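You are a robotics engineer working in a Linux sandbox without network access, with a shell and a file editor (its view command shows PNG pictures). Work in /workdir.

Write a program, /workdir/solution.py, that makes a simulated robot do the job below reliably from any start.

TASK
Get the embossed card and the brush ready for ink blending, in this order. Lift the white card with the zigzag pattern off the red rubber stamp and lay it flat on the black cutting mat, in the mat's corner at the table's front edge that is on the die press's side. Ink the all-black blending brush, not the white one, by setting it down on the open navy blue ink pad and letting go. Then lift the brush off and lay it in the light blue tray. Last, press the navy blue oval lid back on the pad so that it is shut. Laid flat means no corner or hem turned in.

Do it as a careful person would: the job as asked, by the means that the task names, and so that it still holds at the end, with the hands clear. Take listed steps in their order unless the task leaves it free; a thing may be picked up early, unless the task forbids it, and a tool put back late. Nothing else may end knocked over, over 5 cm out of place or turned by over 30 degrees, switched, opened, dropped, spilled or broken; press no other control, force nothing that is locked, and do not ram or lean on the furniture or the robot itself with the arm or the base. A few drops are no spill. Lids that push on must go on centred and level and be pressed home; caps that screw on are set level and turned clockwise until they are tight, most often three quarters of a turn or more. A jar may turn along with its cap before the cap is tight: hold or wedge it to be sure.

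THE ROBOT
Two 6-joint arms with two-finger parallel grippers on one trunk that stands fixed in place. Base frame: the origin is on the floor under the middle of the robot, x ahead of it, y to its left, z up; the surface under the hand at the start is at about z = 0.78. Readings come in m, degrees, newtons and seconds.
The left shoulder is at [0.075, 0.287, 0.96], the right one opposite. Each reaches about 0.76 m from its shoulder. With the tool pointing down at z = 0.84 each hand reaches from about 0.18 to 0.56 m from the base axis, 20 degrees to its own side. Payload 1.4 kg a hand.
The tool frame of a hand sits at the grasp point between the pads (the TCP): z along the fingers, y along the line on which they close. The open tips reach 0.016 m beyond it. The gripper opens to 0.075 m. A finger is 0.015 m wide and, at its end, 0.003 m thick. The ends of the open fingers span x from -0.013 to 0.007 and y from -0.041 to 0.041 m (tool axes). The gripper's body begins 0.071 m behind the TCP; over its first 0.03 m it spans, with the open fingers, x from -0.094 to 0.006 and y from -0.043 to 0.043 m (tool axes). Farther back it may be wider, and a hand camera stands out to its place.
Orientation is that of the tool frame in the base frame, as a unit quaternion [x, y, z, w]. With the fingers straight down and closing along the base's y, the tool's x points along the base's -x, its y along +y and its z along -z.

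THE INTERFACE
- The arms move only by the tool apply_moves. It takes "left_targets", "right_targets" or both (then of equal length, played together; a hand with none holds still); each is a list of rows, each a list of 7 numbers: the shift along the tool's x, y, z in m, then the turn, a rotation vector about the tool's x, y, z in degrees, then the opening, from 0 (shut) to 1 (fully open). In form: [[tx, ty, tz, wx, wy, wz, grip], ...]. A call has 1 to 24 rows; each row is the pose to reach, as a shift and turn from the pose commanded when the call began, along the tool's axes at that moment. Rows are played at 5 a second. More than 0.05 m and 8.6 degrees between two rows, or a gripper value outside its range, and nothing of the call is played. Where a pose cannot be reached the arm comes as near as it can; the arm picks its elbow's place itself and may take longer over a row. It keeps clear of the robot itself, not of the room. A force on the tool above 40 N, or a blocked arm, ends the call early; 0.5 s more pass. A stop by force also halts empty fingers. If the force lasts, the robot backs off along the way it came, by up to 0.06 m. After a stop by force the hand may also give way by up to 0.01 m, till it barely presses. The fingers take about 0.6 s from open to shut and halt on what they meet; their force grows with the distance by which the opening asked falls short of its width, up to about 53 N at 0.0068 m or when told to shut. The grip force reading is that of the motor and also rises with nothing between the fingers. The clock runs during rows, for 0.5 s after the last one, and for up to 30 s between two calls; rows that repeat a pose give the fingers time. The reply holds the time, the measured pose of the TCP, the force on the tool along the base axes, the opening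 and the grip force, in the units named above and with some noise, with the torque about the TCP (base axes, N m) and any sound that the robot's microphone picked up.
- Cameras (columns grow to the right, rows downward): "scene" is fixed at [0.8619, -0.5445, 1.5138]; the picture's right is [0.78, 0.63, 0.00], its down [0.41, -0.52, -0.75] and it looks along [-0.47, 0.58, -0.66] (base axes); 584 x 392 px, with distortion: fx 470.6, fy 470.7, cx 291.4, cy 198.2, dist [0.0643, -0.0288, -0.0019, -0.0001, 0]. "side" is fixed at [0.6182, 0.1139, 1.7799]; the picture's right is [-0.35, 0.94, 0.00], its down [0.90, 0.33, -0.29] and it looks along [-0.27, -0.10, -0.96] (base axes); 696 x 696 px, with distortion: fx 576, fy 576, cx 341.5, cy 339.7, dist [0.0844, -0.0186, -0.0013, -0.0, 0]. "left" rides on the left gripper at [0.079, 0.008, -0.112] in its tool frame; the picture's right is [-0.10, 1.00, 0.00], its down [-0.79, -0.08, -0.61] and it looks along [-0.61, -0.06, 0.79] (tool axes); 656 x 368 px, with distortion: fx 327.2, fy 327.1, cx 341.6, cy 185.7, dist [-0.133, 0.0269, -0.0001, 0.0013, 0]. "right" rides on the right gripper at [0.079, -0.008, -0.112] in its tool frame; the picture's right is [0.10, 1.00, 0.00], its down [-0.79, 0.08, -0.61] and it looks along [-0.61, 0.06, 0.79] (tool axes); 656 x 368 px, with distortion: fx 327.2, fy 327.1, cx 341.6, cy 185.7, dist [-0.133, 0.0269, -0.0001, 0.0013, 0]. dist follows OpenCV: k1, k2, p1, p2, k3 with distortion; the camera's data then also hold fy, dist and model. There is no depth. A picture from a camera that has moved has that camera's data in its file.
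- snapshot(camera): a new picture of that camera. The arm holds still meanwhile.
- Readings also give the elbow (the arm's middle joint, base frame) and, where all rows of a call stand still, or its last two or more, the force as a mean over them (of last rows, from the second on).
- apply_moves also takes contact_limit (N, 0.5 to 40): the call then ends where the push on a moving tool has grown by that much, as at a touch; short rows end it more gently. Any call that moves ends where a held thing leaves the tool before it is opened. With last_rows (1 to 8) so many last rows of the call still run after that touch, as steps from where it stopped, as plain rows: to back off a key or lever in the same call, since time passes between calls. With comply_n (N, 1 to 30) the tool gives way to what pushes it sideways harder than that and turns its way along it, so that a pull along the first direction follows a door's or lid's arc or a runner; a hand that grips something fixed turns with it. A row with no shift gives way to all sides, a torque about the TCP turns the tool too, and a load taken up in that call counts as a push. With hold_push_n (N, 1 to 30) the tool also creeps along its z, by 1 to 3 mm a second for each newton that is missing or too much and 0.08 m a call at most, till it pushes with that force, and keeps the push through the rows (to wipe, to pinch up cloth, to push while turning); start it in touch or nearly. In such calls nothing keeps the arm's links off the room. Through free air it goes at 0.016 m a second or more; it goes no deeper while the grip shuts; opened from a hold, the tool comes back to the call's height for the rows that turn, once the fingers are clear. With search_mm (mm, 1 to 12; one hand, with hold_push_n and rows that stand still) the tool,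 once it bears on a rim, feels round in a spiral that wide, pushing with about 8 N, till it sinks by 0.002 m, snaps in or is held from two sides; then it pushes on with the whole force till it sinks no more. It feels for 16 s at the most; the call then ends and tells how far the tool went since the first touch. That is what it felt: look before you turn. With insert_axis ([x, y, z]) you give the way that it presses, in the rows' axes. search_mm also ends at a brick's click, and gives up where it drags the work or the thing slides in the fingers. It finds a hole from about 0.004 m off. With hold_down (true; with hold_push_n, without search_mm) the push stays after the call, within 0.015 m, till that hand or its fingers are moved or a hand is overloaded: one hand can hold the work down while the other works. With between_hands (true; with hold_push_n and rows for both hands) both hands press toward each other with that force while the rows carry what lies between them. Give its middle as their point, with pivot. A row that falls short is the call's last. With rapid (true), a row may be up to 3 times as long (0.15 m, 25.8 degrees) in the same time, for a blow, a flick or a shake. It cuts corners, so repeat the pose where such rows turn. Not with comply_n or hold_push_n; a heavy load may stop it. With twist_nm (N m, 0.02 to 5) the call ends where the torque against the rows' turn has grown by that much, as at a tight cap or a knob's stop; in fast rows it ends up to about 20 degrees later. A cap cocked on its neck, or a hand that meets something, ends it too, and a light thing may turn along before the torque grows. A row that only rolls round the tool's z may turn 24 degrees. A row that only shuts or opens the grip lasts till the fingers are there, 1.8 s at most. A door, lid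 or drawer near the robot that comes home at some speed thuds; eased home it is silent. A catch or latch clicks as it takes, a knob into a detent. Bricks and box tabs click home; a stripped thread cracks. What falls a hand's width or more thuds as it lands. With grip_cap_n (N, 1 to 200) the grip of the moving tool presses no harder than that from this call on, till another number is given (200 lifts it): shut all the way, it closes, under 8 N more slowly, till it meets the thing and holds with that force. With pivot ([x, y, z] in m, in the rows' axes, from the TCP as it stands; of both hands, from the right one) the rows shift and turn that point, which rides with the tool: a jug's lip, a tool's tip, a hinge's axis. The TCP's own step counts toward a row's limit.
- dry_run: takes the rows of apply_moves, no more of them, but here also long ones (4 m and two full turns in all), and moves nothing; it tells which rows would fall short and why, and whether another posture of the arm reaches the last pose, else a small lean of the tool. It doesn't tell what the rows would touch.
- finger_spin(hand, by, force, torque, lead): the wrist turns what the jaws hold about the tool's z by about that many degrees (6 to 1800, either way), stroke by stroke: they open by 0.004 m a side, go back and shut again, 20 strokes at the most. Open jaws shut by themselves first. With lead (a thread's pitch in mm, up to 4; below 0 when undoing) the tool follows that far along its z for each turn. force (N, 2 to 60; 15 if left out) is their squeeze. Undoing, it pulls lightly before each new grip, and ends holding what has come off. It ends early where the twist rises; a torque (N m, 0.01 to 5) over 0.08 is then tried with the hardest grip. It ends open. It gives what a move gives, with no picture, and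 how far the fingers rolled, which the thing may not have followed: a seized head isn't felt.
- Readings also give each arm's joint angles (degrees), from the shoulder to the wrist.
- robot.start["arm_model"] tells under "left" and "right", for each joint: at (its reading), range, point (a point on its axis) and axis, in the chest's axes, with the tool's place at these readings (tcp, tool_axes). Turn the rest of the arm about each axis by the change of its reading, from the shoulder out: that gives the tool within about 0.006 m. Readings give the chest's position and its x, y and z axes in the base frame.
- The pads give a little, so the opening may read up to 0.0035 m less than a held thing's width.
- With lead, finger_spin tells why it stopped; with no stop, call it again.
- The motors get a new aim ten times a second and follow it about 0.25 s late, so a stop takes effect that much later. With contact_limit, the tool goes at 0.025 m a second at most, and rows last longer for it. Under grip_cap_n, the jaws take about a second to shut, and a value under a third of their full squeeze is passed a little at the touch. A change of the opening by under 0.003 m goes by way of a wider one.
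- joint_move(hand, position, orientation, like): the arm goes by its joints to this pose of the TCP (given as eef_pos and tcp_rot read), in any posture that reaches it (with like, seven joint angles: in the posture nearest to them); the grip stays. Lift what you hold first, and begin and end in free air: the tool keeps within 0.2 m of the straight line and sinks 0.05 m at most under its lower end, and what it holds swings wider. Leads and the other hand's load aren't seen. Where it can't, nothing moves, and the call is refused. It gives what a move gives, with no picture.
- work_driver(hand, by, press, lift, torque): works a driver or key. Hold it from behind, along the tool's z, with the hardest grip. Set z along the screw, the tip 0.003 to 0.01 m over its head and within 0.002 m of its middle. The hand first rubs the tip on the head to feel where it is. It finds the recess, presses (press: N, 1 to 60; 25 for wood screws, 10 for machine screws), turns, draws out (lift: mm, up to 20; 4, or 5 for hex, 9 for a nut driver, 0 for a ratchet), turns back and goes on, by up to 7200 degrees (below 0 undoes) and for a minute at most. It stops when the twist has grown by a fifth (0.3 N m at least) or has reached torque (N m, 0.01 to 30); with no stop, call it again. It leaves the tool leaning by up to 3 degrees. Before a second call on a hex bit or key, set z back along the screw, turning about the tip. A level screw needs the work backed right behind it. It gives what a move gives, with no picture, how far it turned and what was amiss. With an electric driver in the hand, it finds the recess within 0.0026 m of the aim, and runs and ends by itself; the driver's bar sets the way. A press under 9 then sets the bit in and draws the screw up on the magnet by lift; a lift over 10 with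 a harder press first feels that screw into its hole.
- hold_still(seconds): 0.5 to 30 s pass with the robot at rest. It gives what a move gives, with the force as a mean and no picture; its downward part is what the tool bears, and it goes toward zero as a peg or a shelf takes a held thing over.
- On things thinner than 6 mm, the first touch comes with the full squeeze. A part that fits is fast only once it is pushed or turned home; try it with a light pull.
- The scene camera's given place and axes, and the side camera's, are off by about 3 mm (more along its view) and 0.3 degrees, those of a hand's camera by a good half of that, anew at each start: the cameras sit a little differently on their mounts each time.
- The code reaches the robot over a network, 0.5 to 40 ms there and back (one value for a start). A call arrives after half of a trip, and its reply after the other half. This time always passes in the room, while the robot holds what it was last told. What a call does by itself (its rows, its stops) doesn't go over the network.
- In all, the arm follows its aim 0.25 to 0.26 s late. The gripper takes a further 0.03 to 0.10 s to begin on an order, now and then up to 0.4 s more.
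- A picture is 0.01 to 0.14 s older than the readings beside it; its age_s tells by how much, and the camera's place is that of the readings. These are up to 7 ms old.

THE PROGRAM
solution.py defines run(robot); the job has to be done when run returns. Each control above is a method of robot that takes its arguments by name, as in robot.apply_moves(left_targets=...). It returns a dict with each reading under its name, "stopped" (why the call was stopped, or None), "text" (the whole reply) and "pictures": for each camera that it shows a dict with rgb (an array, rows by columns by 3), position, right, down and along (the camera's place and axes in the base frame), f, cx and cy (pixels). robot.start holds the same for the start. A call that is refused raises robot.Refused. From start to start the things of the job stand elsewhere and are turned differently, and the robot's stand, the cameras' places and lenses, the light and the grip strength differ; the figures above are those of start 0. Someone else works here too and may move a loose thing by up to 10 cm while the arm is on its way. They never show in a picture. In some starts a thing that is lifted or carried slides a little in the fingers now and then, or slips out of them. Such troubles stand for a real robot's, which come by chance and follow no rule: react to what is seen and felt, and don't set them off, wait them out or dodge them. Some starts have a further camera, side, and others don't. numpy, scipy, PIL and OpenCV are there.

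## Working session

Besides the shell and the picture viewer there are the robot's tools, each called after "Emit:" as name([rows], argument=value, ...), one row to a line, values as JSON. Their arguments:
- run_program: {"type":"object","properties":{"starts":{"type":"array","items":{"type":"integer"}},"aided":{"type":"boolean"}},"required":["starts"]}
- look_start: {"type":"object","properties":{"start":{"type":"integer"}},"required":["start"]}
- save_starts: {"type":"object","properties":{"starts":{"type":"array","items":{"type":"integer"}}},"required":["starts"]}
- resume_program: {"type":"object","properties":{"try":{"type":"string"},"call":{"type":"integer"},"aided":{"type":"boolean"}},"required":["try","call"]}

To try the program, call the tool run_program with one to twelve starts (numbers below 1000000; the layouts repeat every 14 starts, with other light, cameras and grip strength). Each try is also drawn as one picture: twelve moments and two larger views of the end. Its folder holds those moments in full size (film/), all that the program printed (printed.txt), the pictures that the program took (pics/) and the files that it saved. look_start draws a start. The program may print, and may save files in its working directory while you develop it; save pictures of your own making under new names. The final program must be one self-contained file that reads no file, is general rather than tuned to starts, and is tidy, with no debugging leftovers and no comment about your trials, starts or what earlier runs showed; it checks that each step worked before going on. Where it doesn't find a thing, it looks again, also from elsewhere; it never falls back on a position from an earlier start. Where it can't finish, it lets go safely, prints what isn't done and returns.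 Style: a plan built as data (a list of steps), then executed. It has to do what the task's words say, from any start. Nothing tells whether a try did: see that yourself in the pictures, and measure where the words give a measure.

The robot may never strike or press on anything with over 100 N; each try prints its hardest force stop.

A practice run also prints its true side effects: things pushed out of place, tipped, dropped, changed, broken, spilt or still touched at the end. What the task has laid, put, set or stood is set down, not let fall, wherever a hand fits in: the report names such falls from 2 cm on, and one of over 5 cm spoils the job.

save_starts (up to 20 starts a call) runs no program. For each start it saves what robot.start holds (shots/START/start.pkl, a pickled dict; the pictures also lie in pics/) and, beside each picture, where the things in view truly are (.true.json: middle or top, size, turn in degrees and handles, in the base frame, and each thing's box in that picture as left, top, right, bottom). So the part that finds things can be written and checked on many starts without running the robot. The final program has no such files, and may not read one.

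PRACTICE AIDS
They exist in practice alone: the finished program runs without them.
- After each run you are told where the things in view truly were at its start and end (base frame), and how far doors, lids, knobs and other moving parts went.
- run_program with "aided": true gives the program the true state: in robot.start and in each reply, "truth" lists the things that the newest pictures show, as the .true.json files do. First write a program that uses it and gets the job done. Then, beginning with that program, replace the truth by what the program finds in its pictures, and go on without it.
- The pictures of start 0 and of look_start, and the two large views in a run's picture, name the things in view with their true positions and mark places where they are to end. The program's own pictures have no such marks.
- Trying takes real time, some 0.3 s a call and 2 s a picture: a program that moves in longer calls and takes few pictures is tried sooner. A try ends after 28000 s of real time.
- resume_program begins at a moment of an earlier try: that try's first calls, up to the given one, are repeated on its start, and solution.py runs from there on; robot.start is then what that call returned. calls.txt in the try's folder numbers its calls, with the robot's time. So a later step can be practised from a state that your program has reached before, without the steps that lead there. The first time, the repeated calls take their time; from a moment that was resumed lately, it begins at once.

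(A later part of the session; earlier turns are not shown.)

```bash
cd /workdir; cat src/d_arm.py src/e_bench.py
```

```text
# ---------------------------------------------------------------------------- arms

JOINTS = [0, 1, 3, 4, 5, 6]                             # the listed joints that really turn
LINK_MASSES = np.array([1.2, 0.9, 0.45, 0.4, 0.6])      # rough, for the sag under gravity
USUAL_SAG = np.array([0, 0.06, 0.06, 0.5, 0.3, 0.1]) * DEG
FRICTION_LAG = np.array([0.33, 0.7, 0.3, 0.18, 0.27, 0.27]) * DEG
FREE_PLAY = 0.16 * DEG      # either way, of the first joint; weight takes up that of the others

# The unknowns of an arm's reading error, and how large each is expected to be.
OFFSET, SAG, DRIFT, MOUNT, GRID = (slice(0, 6), slice(6, 12), slice(12, 15), slice(15, 18),
                                   slice(18, 21))
ERROR_SIZE = np.r_[np.array([0.4, 0.6, 0.6, 4, 4, 4]) * DEG,
                   np.array([0.01, 0.05, 0.1, 0.2, 0.3, 0.2]) * DEG,
                   [0.003] * 3, [0.0015] * 3, 0.02, 0.02, 0.5 * DEG]


def hand_solids(opening):
    """The gripper as convex solids in the tool frame: body, finger carriages and fingers."""
    half = opening / 2
    solids = [box((-0.094, 0.006), (-0.046, 0.046), (-0.062, -0.09))]
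    for s in (-1, 1):
        solids.append(box((-0.08, 0.005), (-s * 0.04, s * (half + 0.022)), (-0.056, -0.07)))
        solids.append(np.vstack([box((-0.005, 0.005), (s * half, s * (half + 0.003)), (TIP,)),
                                 box((-0.075, 0.005), (s * half, s * (half + 0.023)),
                                     (-0.048, -0.07))]))
    return solids


@lru_cache
def hand_points(opening):
    """Points all over the gripper and its camera, in the tool frame."""
    solids = hand_solids(opening) + [box((0.06, 0.11), (-0.025, 0.025), (-0.14, -0.099))]
    return np.vstack([np.linspace(a, b, 7) for solid in solids for a, b in combinations(solid, 2)])


def slanted(heading, slope, roll):
    """Tool axes with the fingers pointing along a heading and this far below the level."""
    return rot_z(heading) @ rot([0, slope - np.pi / 2, 0]) @ DOWN @ rot_z(roll)


class Arm:
    """One arm. Goals are true poses; the reading error is taken out on the way to the motors."""

    def __init__(self, body, side):
        self.body, self.side = body, side
        start = body.robot.start
        model = start["arm_model"][side]
        chest = pose(np.array(start["chest axes"]).T, start["chest position"])
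        axes = np.array(model["axis"])[JOINTS] @ chest[:3, :3].T
        self.axes = axes / np.linalg.norm(axes, axis=1, keepdims=True)
        self.pivots = apply(chest, np.array(model["point"])[JOINTS])
        self.home = np.array(model["at"])[JOINTS] * DEG
        self.limits = np.array(model["range"])[JOINTS].T * DEG + [[3 * DEG], [-3 * DEG]]
        self.limits[0, 2] = 24 * DEG        # keeps the elbow bent
        tool_axes = Rotation.from_matrix(np.array(model["tool_axes"]).T).as_matrix()
        self.home_tool = chest @ pose(tool_axes, model["tcp"])
        self.shoulder = self.pivots[0]
        self.outward = np.sign(self.shoulder[1])
        self.mount = None
        self.error = np.zeros(len(ERROR_SIZE))
        self.sightings = []
        self.command = self.read_pose()
        self.swivel = self.motors()[0]      # the first joint's angle, which trails its motor's
        self.lead = np.zeros(6)
        self.stopped = False
        self.barred = []                    # commands that the robot could not follow
        self.opening = self.reading("width")
        self.taken_at = None                # where it took what it holds, and with which opening

    # ---- kinematics

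    def chain(self, q):
        """The tool's pose, the joints' axes and a point on each axis at joint angles q."""
        T, axes, pivots = np.eye(4), [], []
        for axis, pivot, angle in zip(self.axes, self.pivots, q - self.home):
            axes.append(T[:3, :3] @ axis)
            pivots.append(apply(T, pivot))
            turn = rot(axis * angle)
            T = T @ pose(turn, pivot - turn @ pivot)
        return T @ self.home_tool, np.array(axes), np.array(pivots)

    def bent(self, q, error):
        """The angles that the joints truly have when the motors read q."""
        tool, axes, pivots = self.chain(q)
        centres = np.vstack([(pivots[1:5] + pivots[2:6]) / 2, apply(tool, [-0.035, 0, -0.09])])
        borne = np.triu(np.ones((6, 5)), -1) * LINK_MASSES
        moment = borne @ centres - borne.sum(1, keepdims=True) * pivots
        torque = 9.81 * (axes[:, 1] * moment[:, 0] - axes[:, 0] * moment[:, 1])
        return q + error[OFFSET] + (USUAL_SAG + error[SAG]) * torque

    def drift(self, error):
        """The shift that keeps the fingertips within millimetres of their first reading."""
        astray = self.chain(self.bent(self.home, error))[0][:3, 3] - self.home_tool[:3, 3]
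        return shift(*(error[DRIFT] - astray))

    def solve(self, goal, q=None):
        """The motor angles that bring the tool truly to a pose, or None if it is out of reach."""
        goal = inverse(self.drift(self.error)) @ goal
        if q is None:
            heading = self.heading(goal[:3, 3])
            q = np.array([heading * self.axes[0, 2], 0.6, 1.5, 0.8, np.pi / 2, 0])
            tool, axes, _ = self.chain(q)
            q[5] = difference(goal, tool)[3:] @ axes[5]
        sizes = [np.inf] * 4
        for _ in range(25):
            tool, axes, pivots = self.chain(self.bent(q, self.error))
            miss = difference(goal, tool) * [1, 1, 1, 0.2, 0.2, 0.2]
            sizes.append(np.linalg.norm(miss))
            if sizes[-1] < 5e-5:
                return q
            if sizes[-1] > 0.9 * sizes[-4]:
                break
            slope = np.vstack([np.cross(axes, tool[:3, 3] - pivots).T, 0.2 * axes.T])
            step = np.linalg.solve(slope.T @ slope + 1e-5 * np.eye(6), slope.T @ miss)
            q = np.clip(q + step * min(1, 0.5 / np.abs(step).max()), *self.limits)
        return None

    def reaches(self, *goals, margin=0.0, opening=FULL_OPENING):
        """Whether it can take all these poses, clear of the robot and of its joints' limits."""
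        return all(q is not None and self.is_clear(q, margin, opening) for q in map(self.solve, goals))

    def is_clear(self, q, margin, opening):
        command = self.chain(q)[0]
        hand = apply(command, hand_points(opening)).T
        room = 0.025 + 0.15 * margin
        gaps = (np.abs(difference(command, T)) / np.repeat([0.02, 7 * DEG], 3) for T in self.barred)
        return ((np.abs(q - self.limits) >= margin * np.array([1, 1, 3, 1, 1, 1])).all()
                and ((hand[0] > STAND_FRONT + room) | (hand[2] > STAND_TOP)).all()
                and self.distance(hand).min() > 0.03 + room
                and all(gap.max() > 1 for gap in gaps))

    def heading(self, point):
        return np.arctan2(point[1] - self.shoulder[1], point[0] - self.shoulder[0])

    def distance(self, point):
        return np.hypot(point[1] - self.shoulder[1], point[0] - self.shoulder[0])

    # ---- readings

    def reading(self, name):
        return self.body.readings[f"{self.side}_{name}"]

    def read_pose(self):
        return pose(Rotation.from_quat(self.reading("tcp_rot")).as_matrix(), self.reading("eef_pos"))

    def motors(self):
        """The motor angles, sharpened with the finer reading of the tool's place."""
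        q = np.array(self.reading("joint angles"))[JOINTS] * DEG
        tool, axes, pivots = self.chain(q)
        slope = np.cross(axes, tool[:3, 3] - pivots).T
        return q + np.linalg.pinv(slope, 0.02) @ (self.reading("eef_pos") - tool[:3, 3])

    def joints(self):
        """The motor angles less the free play."""
        q = self.motors()
        self.swivel = np.clip(self.swivel, q[0] - FREE_PLAY, q[0] + FREE_PLAY)
        return np.r_[self.swivel, q[1:]]

    def tool(self, q=None):
        """The best estimate of the tool's true pose, now or at motor angles q."""
        q = self.joints() if q is None else q
        return self.drift(self.error) @ self.chain(self.bent(q, self.error))[0]

    def balls(self):
        """The arm as a chain of (centre, radius) balls."""
        tool, _, p = self.chain(self.bent(self.joints(), self.error))
        hand = apply(tool, [[-0.044, 0, -0.08], [-0.044, -0.03, -0.06], [-0.044, 0.03, -0.06],
                            [-0.03, -0.04, -0.04], [0, -0.04, 0], [-0.03, 0.04, -0.04], [0, 0.04, 0],
                            [-0.03, 0, -0.13], [0.085, 0, -0.12], [0, 0, 0]])
        links = [(p[0] - [0, 0, 0.05], p[1], 0.07), (p[1], p[2], 0.065), (p[2], p[3], 0.075),
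                 (p[3], p[4], 0.06), (p[3], hand[0], 0.055), (hand[1], hand[2], 0.06),
                 (hand[3], hand[4], 0.025), (hand[5], hand[6], 0.025), (hand[7], hand[8], 0.025),
                 (hand[0], hand[9], 0.025)]
        return [(centre, radius) for a, b, radius in links for centre in np.linspace(a, b, 10)]

    # ---- seeing

    def look(self, mat=None):
        """A picture from the hand; where it shows the mat's grid, the error model learns from it."""
        view = View(self.body.robot.snapshot(camera=self.side)["pictures"][self.side])
        if self.mount is None:
            self.mount = inverse(self.chain(self.motors())[0]) @ view.pose
        view.pose = self.tool() @ self.camera()
        view.hide([apply(self.tool(), s) for s in hand_solids(self.reading("width"))],
                  self.body.other(self).balls(), margin=5)
        sighting = None if mat is None else locate_on_grid(view, mat)
        if sighting:
            self.learn(self.joints(), mat, *sighting)
            view.pose = self.tool() @ self.camera()
        return view

    def camera(self):
        """The camera's pose in the tool frame."""
        return shift(*self.error[MOUNT]) @ self.mount

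    def learn(self, q, mat, camera, covariance):
        """Refit the reading error to all sightings of the grid so far."""
        play = np.diag(np.r_[0.0008, 0.0008, 0.0005, [0.15 * DEG] * 3] ** 2)
        self.sightings.append((q, camera, np.linalg.inv(np.linalg.cholesky(covariance + play))))

        def misses(error):
            to_grid = flat(*error[GRID][:2], 0, error[GRID][2]) @ inverse(mat) @ self.drift(error)
            mount = shift(*error[MOUNT]) @ self.mount
            return np.array([difference(to_grid @ self.chain(self.bent(angles, error))[0] @ mount, seen)
                             for angles, seen, _ in self.sightings])

        def residuals(error, squares):
            miss = misses(error)
            miss[:, :2] = 0 if squares is None else miss[:, :2] - squares
            scaled = np.concatenate([s[2] @ m for s, m in zip(self.sightings, miss)])
            return np.r_[scaled / (1 + (scaled / 3) ** 2) ** 0.25, error / ERROR_SIZE]

        error = self.error.copy()
        if len(self.sightings) <= 3:
            error = least_squares(residuals, error, x_scale=ERROR_SIZE, args=(None,), max_nfev=12).x
            phase = np.angle(np.exp(2j * np.pi * misses(error)[:, :2] / GRID_PITCH).sum(0))
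            error[GRID][:2] -= phase * GRID_PITCH / (2 * np.pi)
        squares = np.round(misses(error)[:, :2] / GRID_PITCH) * GRID_PITCH
        self.error = least_squares(residuals, error, x_scale=ERROR_SIZE, args=(squares,), max_nfev=8).x

    # ---- moving

    def play(self, commands, **options):
        """Send poses, as the motors read them, with the present opening."""
        for first in range(0, len(commands), 24):
            part = commands[first:first + 24]
            steps = [inverse(self.command) @ T for T in part]
            grip = float(np.clip(self.opening / FULL_OPENING, 0, 1))
            rows = [[*S[:3, 3].tolist(), *(rotvec(S[:3, :3]) / DEG).tolist(), grip] for S in steps]
            reply = self.body.note(self.body.robot.apply_moves(**{f"{self.side}_targets": rows},
                                                               **options))
            self.command = part[-1]
            fell_short = "out of reach" in reply["text"]
            if fell_short:
                self.barred.append(self.command)
            if fell_short or reply["stopped"]:
                self.command, self.lead, self.stopped = self.read_pose(), np.zeros(6), True
                raise StepFailed(f"the {self.side} arm stopped: {reply['stopped'] or 'out of reach'}")

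    def aim(self, goal):
        q = self.solve(goal, self.joints())
        q = self.solve(goal) if q is None else q
        if q is None:
            raise StepFailed(f"the {self.side} arm cannot reach {np.round(goal[:3, 3], 3)}")
        return q

    def line_to(self, command, pace, least=1):
        step = difference(command, self.command)
        count = max(least, np.linalg.norm(step[:3]) / pace, np.linalg.norm(step[3:]) / (4 * pace))
        count = int(np.ceil(count))
        return [between(self.command, command, (i + 1) / count) for i in range(count)]

    def move(self, *goals, pace=0.02):
        """Go in straight lines, without minding the few millimetres that friction leaves."""
        for goal in goals:
            self.lead = np.zeros(6)
            self.play(self.line_to(self.chain(self.aim(goal))[0], pace))

    def swing(self, goal, pace=0.03):
        """Go a long way joint by joint, changing height evenly."""
        start, end = self.joints(), self.aim(goal)
        path = [self.chain(q)[0] for q in np.linspace(start, end, 61)]
        for T, z in zip(path, np.linspace(path[0][2, 3], path[-1][2, 3], 61)):
            T[2, 3] = max(T[2, 3], z)
        commands, last = [], self.command
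        for T, following in zip(path, path[1:]):
            step = difference(following, last)
            if np.linalg.norm(step[:3]) > pace or np.linalg.norm(step[3:]) > 4 * pace:
                commands.append(T)
                last = T
        self.lead = np.zeros(6)
        commands += [path[-1]] * 2
        self.play(self.line_to(commands[0], 0.035) + commands[1:])

    def settle(self, goal, within=0.0007, tries=8):
        """Creep onto a pose: lead each joint by its friction, then trim away what is left."""
        target = self.aim(goal)
        way = np.clip((target - self.joints()) / (0.4 * DEG), -1, 1)
        self.lead = way * FRICTION_LAG + (1 - np.abs(way)) * self.lead
        command, trim = self.chain(target + self.lead)[0], np.zeros(3)
        most = 0.002 + 0.018 * self.distance(goal[:3, 3])
        sweep = np.cross(self.axes[0], goal[:3, 3] - self.shoulder)
        for _ in range(tries):
            self.play(self.line_to(shift(*trim) @ command, 0.005, least=2))
            miss = (goal - self.tool())[:3, 3]
            if np.hypot(*miss[:2]) < within and abs(miss[2]) < 1.4 * within:
                break
            way = np.clip(miss @ sweep / np.linalg.norm(sweep) / within, -1, 1) ** 3
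            slack = way * FREE_PLAY - abs(way) * (self.motors()[0] - self.swivel)
            trim = np.clip(trim + (miss + slack * sweep) * [0.65, 0.65, 1.0], -most, most)
        TRACE('  settle', _, goal[:3, 3].round(4), (miss * 1000).round(1), (trim * 1000).round(1), self.reading('contact_force'))
        return miss

    def grip(self, opening, **options):
        self.opening = opening
        self.play([self.command] * 3, **options)
        return self.reading("width")

    def above(self, goal):
        """A pose at travelling height over this one, drawn in as far as the reach demands."""
        inward = -rot_z(self.heading(goal[:3, 3]))[:, 0]
        lifted = [shift(*inward[:2] * by, max(0, TRAVEL_Z - goal[2, 3])) @ goal
                  for by in (0, 0.02, 0.04, 0.07, -0.03)]
        return next((T for T in lifted if self.solve(T) is not None), None)

    def rise(self):
        lacking = TRAVEL_Z - self.tool()[2, 3]
        if lacking > 0.015:
            goal = self.above(self.tool())
            if goal is None:
                self.play(self.line_to(shift(z=lacking) @ self.command, 0.02))
            else:
                self.move(goal)

    def travel(self, goal):
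        """Go to a pose with the empty hand, over everything on the table."""
        way = difference(goal, self.tool())
        if np.hypot(*way[:2]) > 0.02 or np.linalg.norm(way[3:]) > 15 * DEG:
            self.rise()
            overhead = self.above(goal)
            self.swing(goal if overhead is None else overhead)
            if overhead is None or np.allclose(overhead, goal):
                return
        self.move(goal)

    def park(self):
        """Draw the hand aside, out of the cameras' and the other arm's way."""
        turn = rot_z(self.outward * 55 * DEG)
        goal = pose(turn @ DOWN, np.r_[self.shoulder[:2], TABLE_Z + 0.19] + turn @ [0.2, 0, 0])
        if apart(goal, self.tool()) > 0.03:
            self.travel(goal)

    def release(self, opening):
        """Open the fingers and draw them back along their own length."""
        self.taken_at = None
        self.grip(opening)
        start = self.tool()
        for back in (0.012, 0.035):
            if self.solve(start @ shift(z=-back), self.joints()) is not None:
                self.settle(start @ shift(z=-back), tries=1)

    def recover(self):
        """After a mishap: put back what is held, get clear and take up a known command again."""
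        if self.taken_at and self.reading("width") > 0.0003:
            place, opening = self.taken_at
            self.move(shift(z=place[2, 3] + 0.04 - self.tool()[2, 3]) @ self.tool())
            self.swing(shift(z=0.04) @ place, pace=0.015)
            self.settle(place, tries=3)
            self.release(opening)
        elif self.tool()[2, 3] < TRAVEL_Z - 0.03:
            self.play(self.line_to(self.read_pose() @ shift(z=-0.03), 0.01))
        self.taken_at = None
        self.rise()
        if self.stopped:
            here = self.read_pose()
            self.body.note(self.body.robot.joint_move(
                hand=self.side, position=self.reading("eef_pos"), orientation=self.reading("tcp_rot"),
                like=self.reading("joint angles")))
            self.command, self.stopped = here, False


class Body:
    """The robot: its newest readings, its two arms and its fixed cameras."""

    def __init__(self, robot):
        self.robot = robot
        self.readings = dict(robot.start)
        self.heard_snap = False
        self.arms = [Arm(self, "left"), Arm(self, "right")]
        self.cameras = [name for name in ("side", "scene") if name in robot.start["pictures"]]

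    def note(self, reply):
        self.readings.update(reply)
        sounds = " ".join(line for line in reply["text"].splitlines() if line.startswith("heard"))
        self.heard_snap |= "snap" in sounds or "click" in sounds
        return reply

    def other(self, arm):
        return self.arms[arm is self.arms[0]]

    def overview(self):
        views = [View(self.robot.snapshot(camera=name)["pictures"][name]) for name in self.cameras]
        for view in views:
            view.hide(balls=[ball for arm in self.arms for ball in arm.balls()])
        return views


# ---------------------------------------------------------------------------- finding things

def viewpoint(spot, turn, z=TRAVEL_Z):
    """The pose with these tool axes, at this height, from which the hand's camera sees a spot well."""
    camera, way = turn @ [0.079, 0, -0.112], turn @ [-0.45, 0, 0.89]
    return pose(turn, spot - camera - way * (spot[2] - z - camera[2]) / way[2])


def viewpoints(arm, spot, slopes_and_rolls):
    poses = (viewpoint(spot, slanted(arm.heading(spot), slope * DEG, roll * DEG * arm.outward))
             for slope, roll in slopes_and_rolls)
    return (T for T in poses if arm.reaches(T))


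GRID_VIEWS = [(85, 0), (80, -60), (65, 0), (80, 60), (55, 80), (55, -60), (52, 0), (42, 80)]
CLOSE_VIEWS = [(90, 90), (90, -45), (90, 0), (75, 95), (75, -95), (60, 95), (60, -95), (45, 95),
               (45, -95), (33, 95), (33, -95)]


class Bench:
    """What is known of the things on the table, and the ways of finding out more."""

    def __init__(self, robot):
        self.body = Body(robot)
        self.places = {}
        self.doubted = set()        # things that a close look did not find where they were thought to be
        self.calibrated = set()
        self.grid = None            # the mat as first seen: the frame that the arms calibrate in
        self.press_side = None      # 1 if the die press is left of the mat, -1 if right

    def resting(self, thing, T):
        """The pose in which a thing lies at this place, given what is under it."""
        def over(support, point=(0, 0, 0)):
            known = support in self.places
            return apply(inverse(self.places[support]) @ T, point)[:2] if known else np.ones(2)

        level = flat(*T[:2, 3], TABLE_Z, yaw_of(T))
        if thing is CARD and np.abs(over(STAMP)).max() < STAMP_SIZE / 2:
            return shift(z=STAMP_Z - TABLE_Z) @ level
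        if thing is BRUSH and np.linalg.norm(over(PAD, (BRUSH_HEEL, 0, 0)) / FELT_SIZE) < 0.55:
            return level @ shift(BRUSH_HEEL, 0, FELT_HEIGHT) @ ON_ITS_HEEL
        if thing is BRUSH and (np.abs(over(TRAY)) < TRAY_INSIDE / 2).all():
            return shift(z=TRAY_FLOOR) @ level
        if thing is LID and np.linalg.norm(over(PAD)) < 0.02:
            return shift(z=LID_SEAT) @ level
        return shift(z=MAT_Z - TABLE_Z) @ level if thing in (CARD, STAMP) else level

    def wide_views(self, fixed_first=True):
        """Sets of pictures of the whole table: from the fixed cameras, then from each hand."""
        for source in [None] * fixed_first + self.body.arms + [None] * (not fixed_first):
            for arm in self.body.arms:
                arm.park()
            yield self.body.overview() if source is None else self.sweep(source)

    def sweep(self, arm):
        views, arm.opening = [], FULL_OPENING
        for heading, slope in ((45, 70), (5, 70), (0, 90), (-50, 90), (-45, 70)):
            turn = slanted(arm.outward * heading * DEG, slope * DEG, 0)
            ahead = rot_z(arm.outward * heading * DEG)[:2, 0]
            goal = pose(turn, np.r_[arm.shoulder[:2] + 0.28 * ahead, TABLE_Z + 0.2])
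            if arm.reaches(goal):
                arm.travel(goal)
                views.append(arm.look())
        return views

    def find(self, thing):
        """Where a thing is; if that is not known, it is looked for all over its part of the table."""
        if thing in self.places:
            return self.places[thing]
        if thing is MAT:
            around, reach = shift(0.7, 0, TABLE_Z), (0.25, 0.7)
        elif thing in (CARD, STAMP):
            around, reach = shift(z=0.004) @ self.find(MAT), np.array(MAT_SIZE) / 2 + 0.02
        else:
            around, reach = shift(0.39, 0, TABLE_Z), (0.23, 0.6)
        for views in self.wide_views(thing not in self.doubted):
            sightings = list(filter(None, (self.spot(view, thing, around, reach) for view in views)))
            if sightings:
                self.places[thing] = max(sightings, key=lambda s: s.matched * s.in_sight ** 0.5).pose
                return self.places[thing]
        raise StepFailed(f"the {thing.name} is not to be seen")

    def spot(self, view, thing, around, reach):
        """Search one picture for a thing. Gives a sure sighting or None."""
        T, score = search([view], thing, around, reach)
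        if score < UNSEEN + 0.23 * thing.enough:
            return None
        sighting = self.sight(view, thing, T)
        return sighting if sighting.matched > thing.enough and sighting.in_sight > thing.least_seen else None

    def sight(self, view, thing, T):
        """Fit a thing that is expected near a pose."""
        pixels = thing.grain * 3 * view.focal / np.linalg.norm((view.pose - T)[:3, 3])
        first = int(np.clip(pixels, 5, 24))
        sighting = fit([view], thing, self.resting(thing, T), reaches=(first, first // 2 + 1, 4))
        TRACE('   fit', thing.name, round(sighting.matched, 2), round(sighting.in_sight, 2), ERR(thing, sighting.pose))
        return sighting

    def measure(self, view, thing):
        """Place a known thing anew from a close picture. Gives how far it was off, or None."""
        before = self.places[thing]
        sighting = self.sight(view, thing, before)
        if sighting.matched < thing.enough or sighting.in_sight < 0.3:
            sighting = self.spot(view, thing, flat(*before[:3, 3], 0), 0.14) or sighting
        if sighting.matched < 0.8 * thing.enough or sighting.in_sight < 0.3:
            return None
        turned = yaw_of(sighting.pose) - yaw_of(before)
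        self.places[thing] = sighting.pose @ pose(rot_z(wrap(turned, thing.period) - turned))
        return apart(sighting.pose, before)

    def crowding(self, thing, T, others=()):
        """How far a thing in this pose reaches over the cluttered mat, the stand or other things."""
        points = np.vstack(thing.placed(T))
        depths = [0, STAND_FRONT + 0.01 - points[:, 0].min()]
        for other, margin in [(MAT, -0.01)] + [(other, 0.01) for other in others]:
            half = np.vstack(other.solids)[:, :2].max(0) + margin
            depths.append((half - np.abs(apply(inverse(self.find(other)), points)[:, :2])).min(1).max())
        return max(depths)

    def inspect(self, arm, thing, turn=None):
        """Go and measure a thing from close by, trying other sides if need be. Gives the picture."""
        spot = self.find(thing)[:3, 3]
        self.prepare(arm)
        first = [] if turn is None else [T for T in [viewpoint(spot, turn)] if arm.reaches(T)]
        for goal in chain(first, islice(viewpoints(arm, spot, CLOSE_VIEWS), 2)):
            arm.rise()
            arm.opening = FULL_OPENING
            arm.travel(goal)
            view = arm.look()
            if self.measure(view, thing) is not None:
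                return view
        del self.places[thing]
        self.doubted ^= {thing}
        raise StepFailed(f"the {thing.name} is not where it was seen before")

    def prepare(self, arm):
        """Clear the way for an arm; before its first job, let it learn its error from the grid."""
        self.body.other(arm).park()
        if arm in self.calibrated:
            return
        spot = apply(self.grid, [0.07 - MAT_SIZE[0] / 2, arm.outward * (MAT_SIZE[1] / 2 - 0.08), 0])
        arm.opening, looks = FULL_OPENING, {}
        for goal in islice(viewpoints(arm, spot, GRID_VIEWS), 5):
            arm.travel(goal)
            looks[arm.look(self.grid)] = arm.joints()
        for view, q in looks.items():
            view.pose = arm.tool(q) @ arm.camera()
        mat, matched, _ = fit(list(looks), MAT, self.places[MAT], reaches=(30, 12, 4))
        TRACE('mat by hand', round(matched, 2), ERR(MAT, mat))
        if matched > 0.5:       # the grid leaves a shift by whole squares open; the mat's edges settle it
            arm.error[DRIFT] += spot - apply(mat @ inverse(self.places[MAT]), spot)
        self.calibrated.add(arm)


def find_mat(bench):
    mat = bench.find(MAT)
    if mat[:2, 0] @ mat[:2, 3] < 0:
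        mat = mat @ pose(rot_z(np.pi))      # its x then points away from the table's front edge
    bench.places[MAT], bench.grid = mat, shift(z=MAT_Z - TABLE_Z) @ mat


def find_press_side(bench):
    """The die press is the one large green thing beside the mat."""
    areas = {1: 0, -1: 0}                   # square centimetres
    for views in bench.wide_views():
        for side, view in product(areas, views):
            spots = np.meshgrid(np.arange(-0.5, 0.35, 0.01), side * np.arange(0.33, 1, 0.01), 0.04)
            pixels = view.project(apply(bench.grid, np.stack(spots, -1)[:, :, 0]))
            like, free = view.sample(GREEN(*view.hsv), pixels)
            areas[side] = max(areas[side], ndimage.binary_opening(free & (like > 0.5), np.ones((3, 3))).sum())
        side = max(areas, key=areas.get)
        if areas[side] > 75 + areas[-side]:
            bench.press_side = side
            return
    raise StepFailed("the die press is not to be seen")
```

```bash
cd /workdir; cat src/g_carry.py src/h_plan.py src/z_dbg.py; cat build.sh
```

```text
# ---------------------------------------------------------------------------- the brush and the lid

CARRY_Z = TABLE_Z + 0.036       # of a carried thing's foot: over the tray's rim, yet no long fall
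HOVER = 0.035                   # of the open hand, over the pose in which it grasps


def aloft(T):
    return flat(*T[:2, 3], CARRY_Z, yaw_of(T))


@dataclass
class Handling:
    """How a thing is held: from above, the fingers closing across its length."""
    thing: Thing
    point: tuple        # the point of it that comes between the fingers
    depth: float        # how far the fingertips reach beyond that point
    opening: float
    widths: tuple       # what the gripper may read when it holds the thing
    squeeze: float
    leans: range        # the directions, in degrees from its length, in which the hand may lean
    within: float       # how exactly it is set down
    push: float         # how hard it is pushed down before it is let go

    def holds(self, arm):
        return self.widths[0] < arm.reading("width") < self.widths[1]

    def is_possible(self, arm, T, grasp, margin=0.0):
        """Whether the arm can hold the thing in this pose and over it, its bulk well off the table."""
        hand = hand_points(self.opening)
        lowest = apply(T @ grasp, hand[hand[:, 2] < -0.04])[:, 2].min()
        goals = aloft(T) @ grasp, T @ grasp, shift(z=HOVER) @ T @ grasp
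        return lowest > TABLE_Z + 0.029 and arm.reaches(*goals, margin=margin, opening=self.opening)

    def grasps(self):
        """Tool poses in the thing's frame, each with a cost."""
        leans = [(0, 0)] + list(product((10, 20, 30), self.leans))
        for (lean, way), flip in product(leans, (0, 1)):
            turn = rot(rot_z(way * DEG)[:, 1] * lean * DEG) @ rot_z(flip * np.pi) @ DOWN
            yield lean / 10 + 0.3 * (1 - flip), pose(turn, self.point) @ shift(z=self.depth - TIP)


BRUSH_HANDLING = Handling(BRUSH, point=(0.011, 0, 0.020), depth=0.010, opening=0.036,
                          widths=(0.002, 0.02), squeeze=200, leans=range(0, 360, 45),
                          within=0.002, push=0)
LID_HANDLING = Handling(LID, point=(0, 0, 0.007), depth=0.004, opening=FULL_OPENING,
                        widths=(0.06, 0.072), squeeze=25, leans=range(0, 360, 180),
                        within=0.0006, push=19)


def brush_on_pad(bench):
    """Poses, with costs, that put the bristles on the felt's middle and the handle along the pad."""
    def lying(turn):
        return bench.find(PAD) @ flat(0, 0, FELT_HEIGHT, turn * DEG) @ shift(0.004) @ ON_ITS_HEEL

    return [(abs(askew) / 12 + 200 * bench.crowding(BRUSH, lying(askew + end), (LID, TRAY)), lying(askew + end))
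            for askew in (0, 15, -15, 30, -30, 50, -50, 75, -75) for end in (0, 180)]


def brush_in_tray(bench):
    return [(cost, bench.find(TRAY) @ flat(0, 0, TRAY_FLOOR, (sign * askew + end) * DEG))
            for askew, cost in ((27, 0), (15, 1), (37, 1.5), (4, 2)) for sign in (1, -1) for end in (0, 180)]


def lid_on_pad(bench):
    return [(0, bench.find(PAD) @ flat(0, 0, LID_SEAT, end)) for end in (0, np.pi)]


def choose_grasp(bench, handling, targets):
    """The arm, grasp and target that make the easiest transfer."""
    source = bench.places[handling.thing]
    for margin in (6 * DEG, DEG):
        options = [(cost + extra + 10 * max(0, arm.distance(source[:3, 3]) - 0.45, arm.distance(T[:3, 3]) - 0.45),
                    arm, grasp, T) for arm in bench.body.arms for cost, grasp in handling.grasps()
                   if handling.is_possible(arm, source, grasp, margin) for extra, T in targets]
        for _, arm, grasp, target in sorted(options, key=lambda option: option[0]):
            if handling.is_possible(arm, target, grasp, margin):
                TRACE('grasp', arm.side, round(_, 2), margin / DEG, grasp[:3, 2].round(2), grasp[0, 0].round(1))
                return arm, grasp, target
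    raise StepFailed(f"no arm can take the {handling.thing.name} to its place")


def pick_up(bench, arm, handling, grasp):
    thing = handling.thing
    bench.inspect(arm, thing, (bench.places[thing] @ grasp)[:3, :3])
    arm.opening = handling.opening
    arm.travel(shift(z=HOVER) @ bench.places[thing] @ grasp)
    arm.settle(shift(z=0.02) @ bench.places[thing] @ grasp, 0.0015, tries=3)
    off = bench.measure(arm.look(), thing)
    if off is None or off > 0.012:
        raise StepFailed(f"the {thing.name} is not under the hand")
    goal = bench.places[thing] @ grasp
    arm.settle(shift(z=0.013) @ goal, 0.001, tries=5)
    arm.settle(shift(z=0.006) @ goal, 0.0015, tries=2)
    if arm.settle(goal, 0.001, tries=4)[2] < -0.005 and thing is LID:
        raise StepFailed("a finger came down on the lid")
    arm.grip(0, grip_cap_n=handling.squeeze)
    TRACE('width', arm.reading('width'))
    if not handling.holds(arm):
        arm.release(handling.opening)
        raise StepFailed(f"the fingers missed the {thing.name}")
    arm.taken_at = goal, handling.opening
    arm.settle(shift(z=0.012) @ goal, tries=1)
    arm.settle(aloft(bench.places[thing]) @ grasp, 0.003, tries=2)


def carry(bench, arm, grasp, goal):
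    """Take the held thing level and low to a pose, turning the way the wrist can and off the mat."""
    start = arm.tool() @ inverse(grasp)
    halfway = arm.chain((arm.joints() + arm.aim(goal @ grasp)) / 2)[0] @ inverse(grasp)
    local = inverse(bench.places[MAT]) @ flat(*(start + goal)[:2, 3] / 2, CARRY_Z, yaw_of(halfway))
    if apart(start, goal) > 0.15:
        local[0, 3] = min(local[0, 3], -MAT_SIZE[0] / 2 - 0.11)
    halfway = bench.places[MAT] @ local @ grasp
    if arm.reaches(halfway):
        arm.move(halfway, goal @ grasp, pace=0.015)
    else:
        arm.swing(goal @ grasp, pace=0.015)


def look_past(arm, handling, grasp):
    """A picture with the held thing masked out, and the grasp as it is now: things slide."""
    if not handling.holds(arm):
        raise StepFailed(f"the {handling.thing.name} has slipped out")
    view, tool = arm.look(), arm.tool()
    T, matched, _ = fit([view], handling.thing, tool @ inverse(grasp), IN_HAND, (24, 12, 6, 4))
    if handling.thing is LID:
        T, matched, _ = fit([view], LID_RING, T, IN_HAND, (7, 4))
    TRACE('in hand', round(matched, 2), ERR(handling.thing, T), 'change', (difference(inverse(tool) @ T, inverse(grasp)) * [1000, 1000, 1000, 57, 57, 57]).round(1))
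    view.hide(handling.thing.placed(T), margin=5)
    return view, inverse(T) @ tool if matched > 0.8 else grasp


def sight_target(bench, arm, handling, grasp, base, targets, target):
    """Look past the held thing at where it is to go, and follow if that has been moved."""
    for _ in range(5):
        lookouts = [aloft(target) @ shift(y=aside) for aside in (0.08, -0.08)]
        lookouts.sort(key=lambda T: (max(0.015, bench.crowding(handling.thing, T)), apart(T, arm.tool())))
        off = None
        for lookout in lookouts + [aloft(target)]:
            if off is None and arm.reaches(lookout @ grasp):
                carry(bench, arm, grasp, lookout)
                view, grasp = look_past(arm, handling, grasp)
                off = bench.measure(view, base)
        if off is None:
            raise TargetUnseen(f"the {base.name} is not to be seen past the hand")
        ranked = sorted(targets(bench), key=lambda t: t[0] + 10 * abs(wrap(yaw_of(t[1]) - yaw_of(target))))
        target = next((T for _, T in ranked if handling.is_possible(arm, T, grasp)), None)
        if target is None:
            raise StepFailed(f"the {base.name} is out of reach with this grasp")
        if off < 0.012:
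            carry(bench, arm, grasp, aloft(target))
            arm.settle(shift(z=0.011) @ target @ grasp, 2 * handling.within, tries=4)
            view, grasp = look_past(arm, handling, grasp)
            known = bench.places[base]
            if (bench.measure(view, base) or 0) < 0.012:
                bench.places[base] = known
                return grasp, target
            arm.move(aloft(target) @ grasp)
    raise StepFailed(f"the {base.name} does not stay put")


def lower(arm, goal, within):
    """Come straight down on a pose, and do it over if the joints' friction leads the hand astray."""
    for _ in range(3):
        arm.settle(shift(z=0.005) @ goal, within)
        if np.hypot(*arm.settle(goal, 2 * within, tries=2)[:2]) < 2 * within:
            return


def push_home(arm, most):
    """Push straight down, harder and harder, up to a force or till a little after a snap."""
    start = arm.command
    for depth in np.arange(0.008, 0.11, 0.005):     # the soft joints turn depth into force
        arm.play(arm.line_to(shift(z=-depth) @ start, 0.003))
        TRACE('press', round(depth, 3), arm.reading('contact_force'), arm.tool()[:3, 3].round(4))
        if arm.reading("contact_force")[2] > (16 if arm.body.heard_snap else most):
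            break
    arm.play(arm.line_to(shift(z=-0.004) @ start, 0.008))


def transfer(bench, handling, base, targets):
    """Pick a thing up, set it down on a base and let go. Gives the arm and its picture of the result."""
    thing = handling.thing
    bench.find(thing)
    arm, grasp, target = choose_grasp(bench, handling, targets(bench))
    if apart(bench.places[thing], target) > 0.06:
        bench.inspect(arm, base, (target @ grasp)[:3, :3])
    pick_up(bench, arm, handling, grasp)
    try:
        grasp, target = sight_target(bench, arm, handling, grasp, base, targets, target)
        lower(arm, target @ grasp, handling.within)
    except StepFailed:
        if not handling.holds(arm):
            bench.places[thing] = bench.resting(thing, arm.tool() @ inverse(grasp))
        raise
    TRACE('set', ERR(thing, target, arm), ERR(base, bench.places[base]))
    bench.places[thing], arm.taken_at = target, (target @ grasp, handling.opening)
    if handling.push:
        push_home(arm, handling.push)
    arm.release(handling.opening)
    view = bench.inspect(arm, thing, (target @ grasp)[:3, :3])
    view.hide(thing.placed(bench.places[thing]), margin=3)
    return arm, view


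def ink_brush(bench):
    _, view = transfer(bench, BRUSH_HANDLING, PAD, brush_on_pad)
    seen = bench.measure(view, PAD) is not None
    heel = apply(inverse(bench.places[PAD]) @ bench.places[BRUSH], [BRUSH_HEEL, 0, 0])
    TRACE('heel', heel)
    if not seen or np.hypot(*heel[:2]) > 0.016:
        raise StepFailed("the bristles are not on the middle of the felt")


def put_brush_away(bench):
    _, view = transfer(bench, BRUSH_HANDLING, TRAY, brush_in_tray)
    seen = bench.measure(view, TRAY) is not None
    points = np.vstack(BRUSH.placed(inverse(bench.places[TRAY]) @ bench.places[BRUSH]))
    TRACE('tray room', (TRAY_INSIDE / 2 - np.abs(points[:, :2])).min())
    if not seen or (np.abs(points[:, :2]) > TRAY_INSIDE / 2 + 0.002).any():
        raise StepFailed("the brush does not lie inside the tray")


def press_lid(bench, arm, most):
    """Push on the lid's middle with the shut fingers."""
    middle = apply(bench.places[LID], [0, 0, LID_HEIGHT])
    tops = [pose(slanted(arm.heading(middle), slope * DEG, 0), middle) @ shift(z=-TIP)
            for slope in (90, 80, 70, 60)]
    top = next((T for T in tops if arm.reaches(T, shift(z=0.03) @ T)), tops[-1])
    arm.grip(0)
    arm.travel(shift(z=0.03) @ top)
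    arm.settle(shift(z=0.005) @ top, 0.001, tries=4)
    push_home(arm, most)
    arm.move(shift(z=0.03) @ top)


def shut_pad(bench):
    def centred():
        return apart(bench.find(LID), bench.find(PAD)) < 0.008

    bench.body.heard_snap = False
    was_on = centred()
    try:
        arm, _ = transfer(bench, LID_HANDLING, PAD, lid_on_pad)
    except TargetUnseen:
        if not was_on:
            raise
        arm = next(arm for arm in bench.body.arms if arm.taken_at)
        arm.recover()       # the pad has come up with the lid, so that holds already
        bench.inspect(arm, LID)
        press_lid(bench, arm, 32)
        return
    if not centred():
        raise StepFailed("the lid is not centred on the pad")
    if not bench.body.heard_snap:
        press_lid(bench, arm, 23)
    TRACE('pressed', ERR(LID, bench.places[LID], arm), ERR(PAD, bench.places[PAD]))
    if not bench.body.heard_snap:
        raise StepFailed("the lid did not snap home")


# ---------------------------------------------------------------------------- the plan

@dataclass
class Step:
    """A piece of the job. Its action checks its own result and raises StepFailed if it is amiss."""
    aim: str
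    action: Callable
    attempts: int


PLAN = [
    Step("find the cutting mat", find_mat, 2),
    Step("find the die press's side of the mat", find_press_side, 2),
    Step("lift the card off the stamp and lay it on the mat", move_card, 6),
    Step("have the card lie flat in the mat's corner", square_card, 4),
    Step("set the black brush down on the ink pad", ink_brush, 8),
    Step("lay the brush in the tray", put_brush_away, 8),
    Step("press the lid on the ink pad", shut_pad, 8),
    Step("see that the card still lies in the corner", square_card, 2),
]


def on_both_arms(bench, action):
    for arm in bench.body.arms:
        try:
            action(arm)
        except (StepFailed, bench.body.robot.Refused) as trouble:
            print(f"While getting clear: {trouble}")


def carry_out(bench, step):
    for _ in range(step.attempts):
        try:
            TRACE('STEP', step.aim, bench.body.readings['time_s'])
            step.action(bench)
            return True
        except (StepFailed, bench.body.robot.Refused) as trouble:
            print(f"Trying to {step.aim}: {trouble}")
            TRACE('FAILED', trouble)
            on_both_arms(bench, Arm.recover)
    return False


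def run(robot):
    bench = Bench(robot)
    left_to_do = list(PLAN)
    while left_to_do and carry_out(bench, left_to_do[0]):
        left_to_do.pop(0)
    on_both_arms(bench, Arm.park)
    print("Not done: " + "; ".join(step.aim for step in left_to_do) if left_to_do else "All done.")


import pickle, builtins
np.set_printoptions(suppress=True, linewidth=200, precision=4)
_OUT = open('out.txt', 'w')
_N = [0]
def TRACE(*a):
    builtins.print(f'[{_N[0]}]', *a, file=_OUT, flush=True)
class _Spy:
    def __init__(s, r): s._r = r; s.start = r.start; s.Refused = r.Refused; s.truth = {}; s._t(r.start)
    def _t(s, r):
        for t in r.get('truth', []):
            if t['name'] == 'ink pad lid' and abs(t['size'][0] - 0.098) > 0.003: continue
            if t['name'] in ('blending brush', 'ink pad', 'ink pad lid') and np.hypot(*t['centre'][:2]) > 0.66: continue
            if t['name'] == 'powder tray' and 'top' in t: continue
            s.truth.setdefault(t['name'], {}).update(t)
    def __getattr__(s, n):
        f = getattr(s._r, n)
        def g(**k):
            r = f(**k); _N[0] += 1; s._t(r)
            if n != 'snapshot':
                x = [l for l in r['text'].split('\n') if not l.startswith(('time_s', 'left_', 'right_', 'chest', 'left joints', 'right joints'))]
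                if x: TRACE('REPLY', r.get('time_s'), x)
            return r
        return g
def ERR(th, T, arm=None):
    if arm and SPY.truth: arm.look()
    t = SPY.truth.get({BRUSH: 'blending brush', PAD: 'ink pad', LID: 'ink pad lid', TRAY: 'powder tray', CARD: 'zigzag card', MAT: 'cutting mat', STAMP: 'rubber background stamp'}[th])
    s = f'at {T[:3, 3].round(3)} {yaw_of(T) / DEG:.0f}'
    if not t: return s
    if th is CARD:
        c = np.array(t['own_corners']); e = c[3] - c[0] + c[2] - c[1]; G = flat(*c.mean(0) - [0, 0, 0.001], np.arctan2(e[1], e[0])); x = f'z {c[:, 2]}'
    else:
        G = flat(*t['centre'], t['yaw'] * DEG + (th is MAT) * np.pi / 2); T = T @ shift(z=t['size'][2] / 2 - 0.001 * (th is BRUSH)); x = f"tilt {np.arccos(min(1, T[2, 2])) / DEG:.0f}/{t['tilt']}"
    return f'{s} ERR {((T - G)[:3, 3] * 1000).round(1)} {wrap(yaw_of(T) - yaw_of(G), th.period) / DEG:.1f} {x}'
def _save(v, tag, arm=None):
    d = dict(rgb=v.rgb, focal=v.focal, matrix=v.matrix, dist=v.dist, pose=v.pose, free=np.packbits(v.free), truth={k: dict(t) for k, t in SPY.truth.items()})
    if arm: d.update(tool=arm.tool(), width=arm.reading('width'), error=arm.error, mount=arm.mount)
    d['rgb'] = cv2.imencode('.png', v.rgb)[1]
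    pickle.dump(d, open(f'v{_N[0]:03d}_{tag}.pkl', 'wb'))
_look = Arm.look
def _l(self, *a, **k):
    n = len(self.sightings); before = self.tool()
    v = _look(self, *a, **k); _save(v, self.side, self)
    d = difference(self.tool(), before)
    TRACE('look', self.side, self.tool()[:3, 3].round(4), *(('grid', (d[:3] * 1000).round(1), (d[3:] / DEG).round(2), 'off', (self.error[OFFSET] / DEG).round(1), 'mnt', (self.error[MOUNT] * 1000).round(1)) if len(self.sightings) > n else ()))
    return v
Arm.look = _l
_ov = Body.overview
def _o(self):
    vs = _ov(self)
    for v, n in zip(vs, self.cameras): _save(v, n)
    return vs
Body.overview = _o
_run = run
def run(robot):
    global SPY
    SPY = _Spy(robot)
    try:
        _run(SPY)
    except Exception:
        import traceback; TRACE(traceback.format_exc()); raise
#!/bin/bash
# usage: build.sh runfile  (debug build)
cd /workdir/src; cat [a-y]_*.py $([ -n "$1" ] && echo ../dev/$1) z_dbg.py > ../solution.py; python -m py_compile ../solution.py
```

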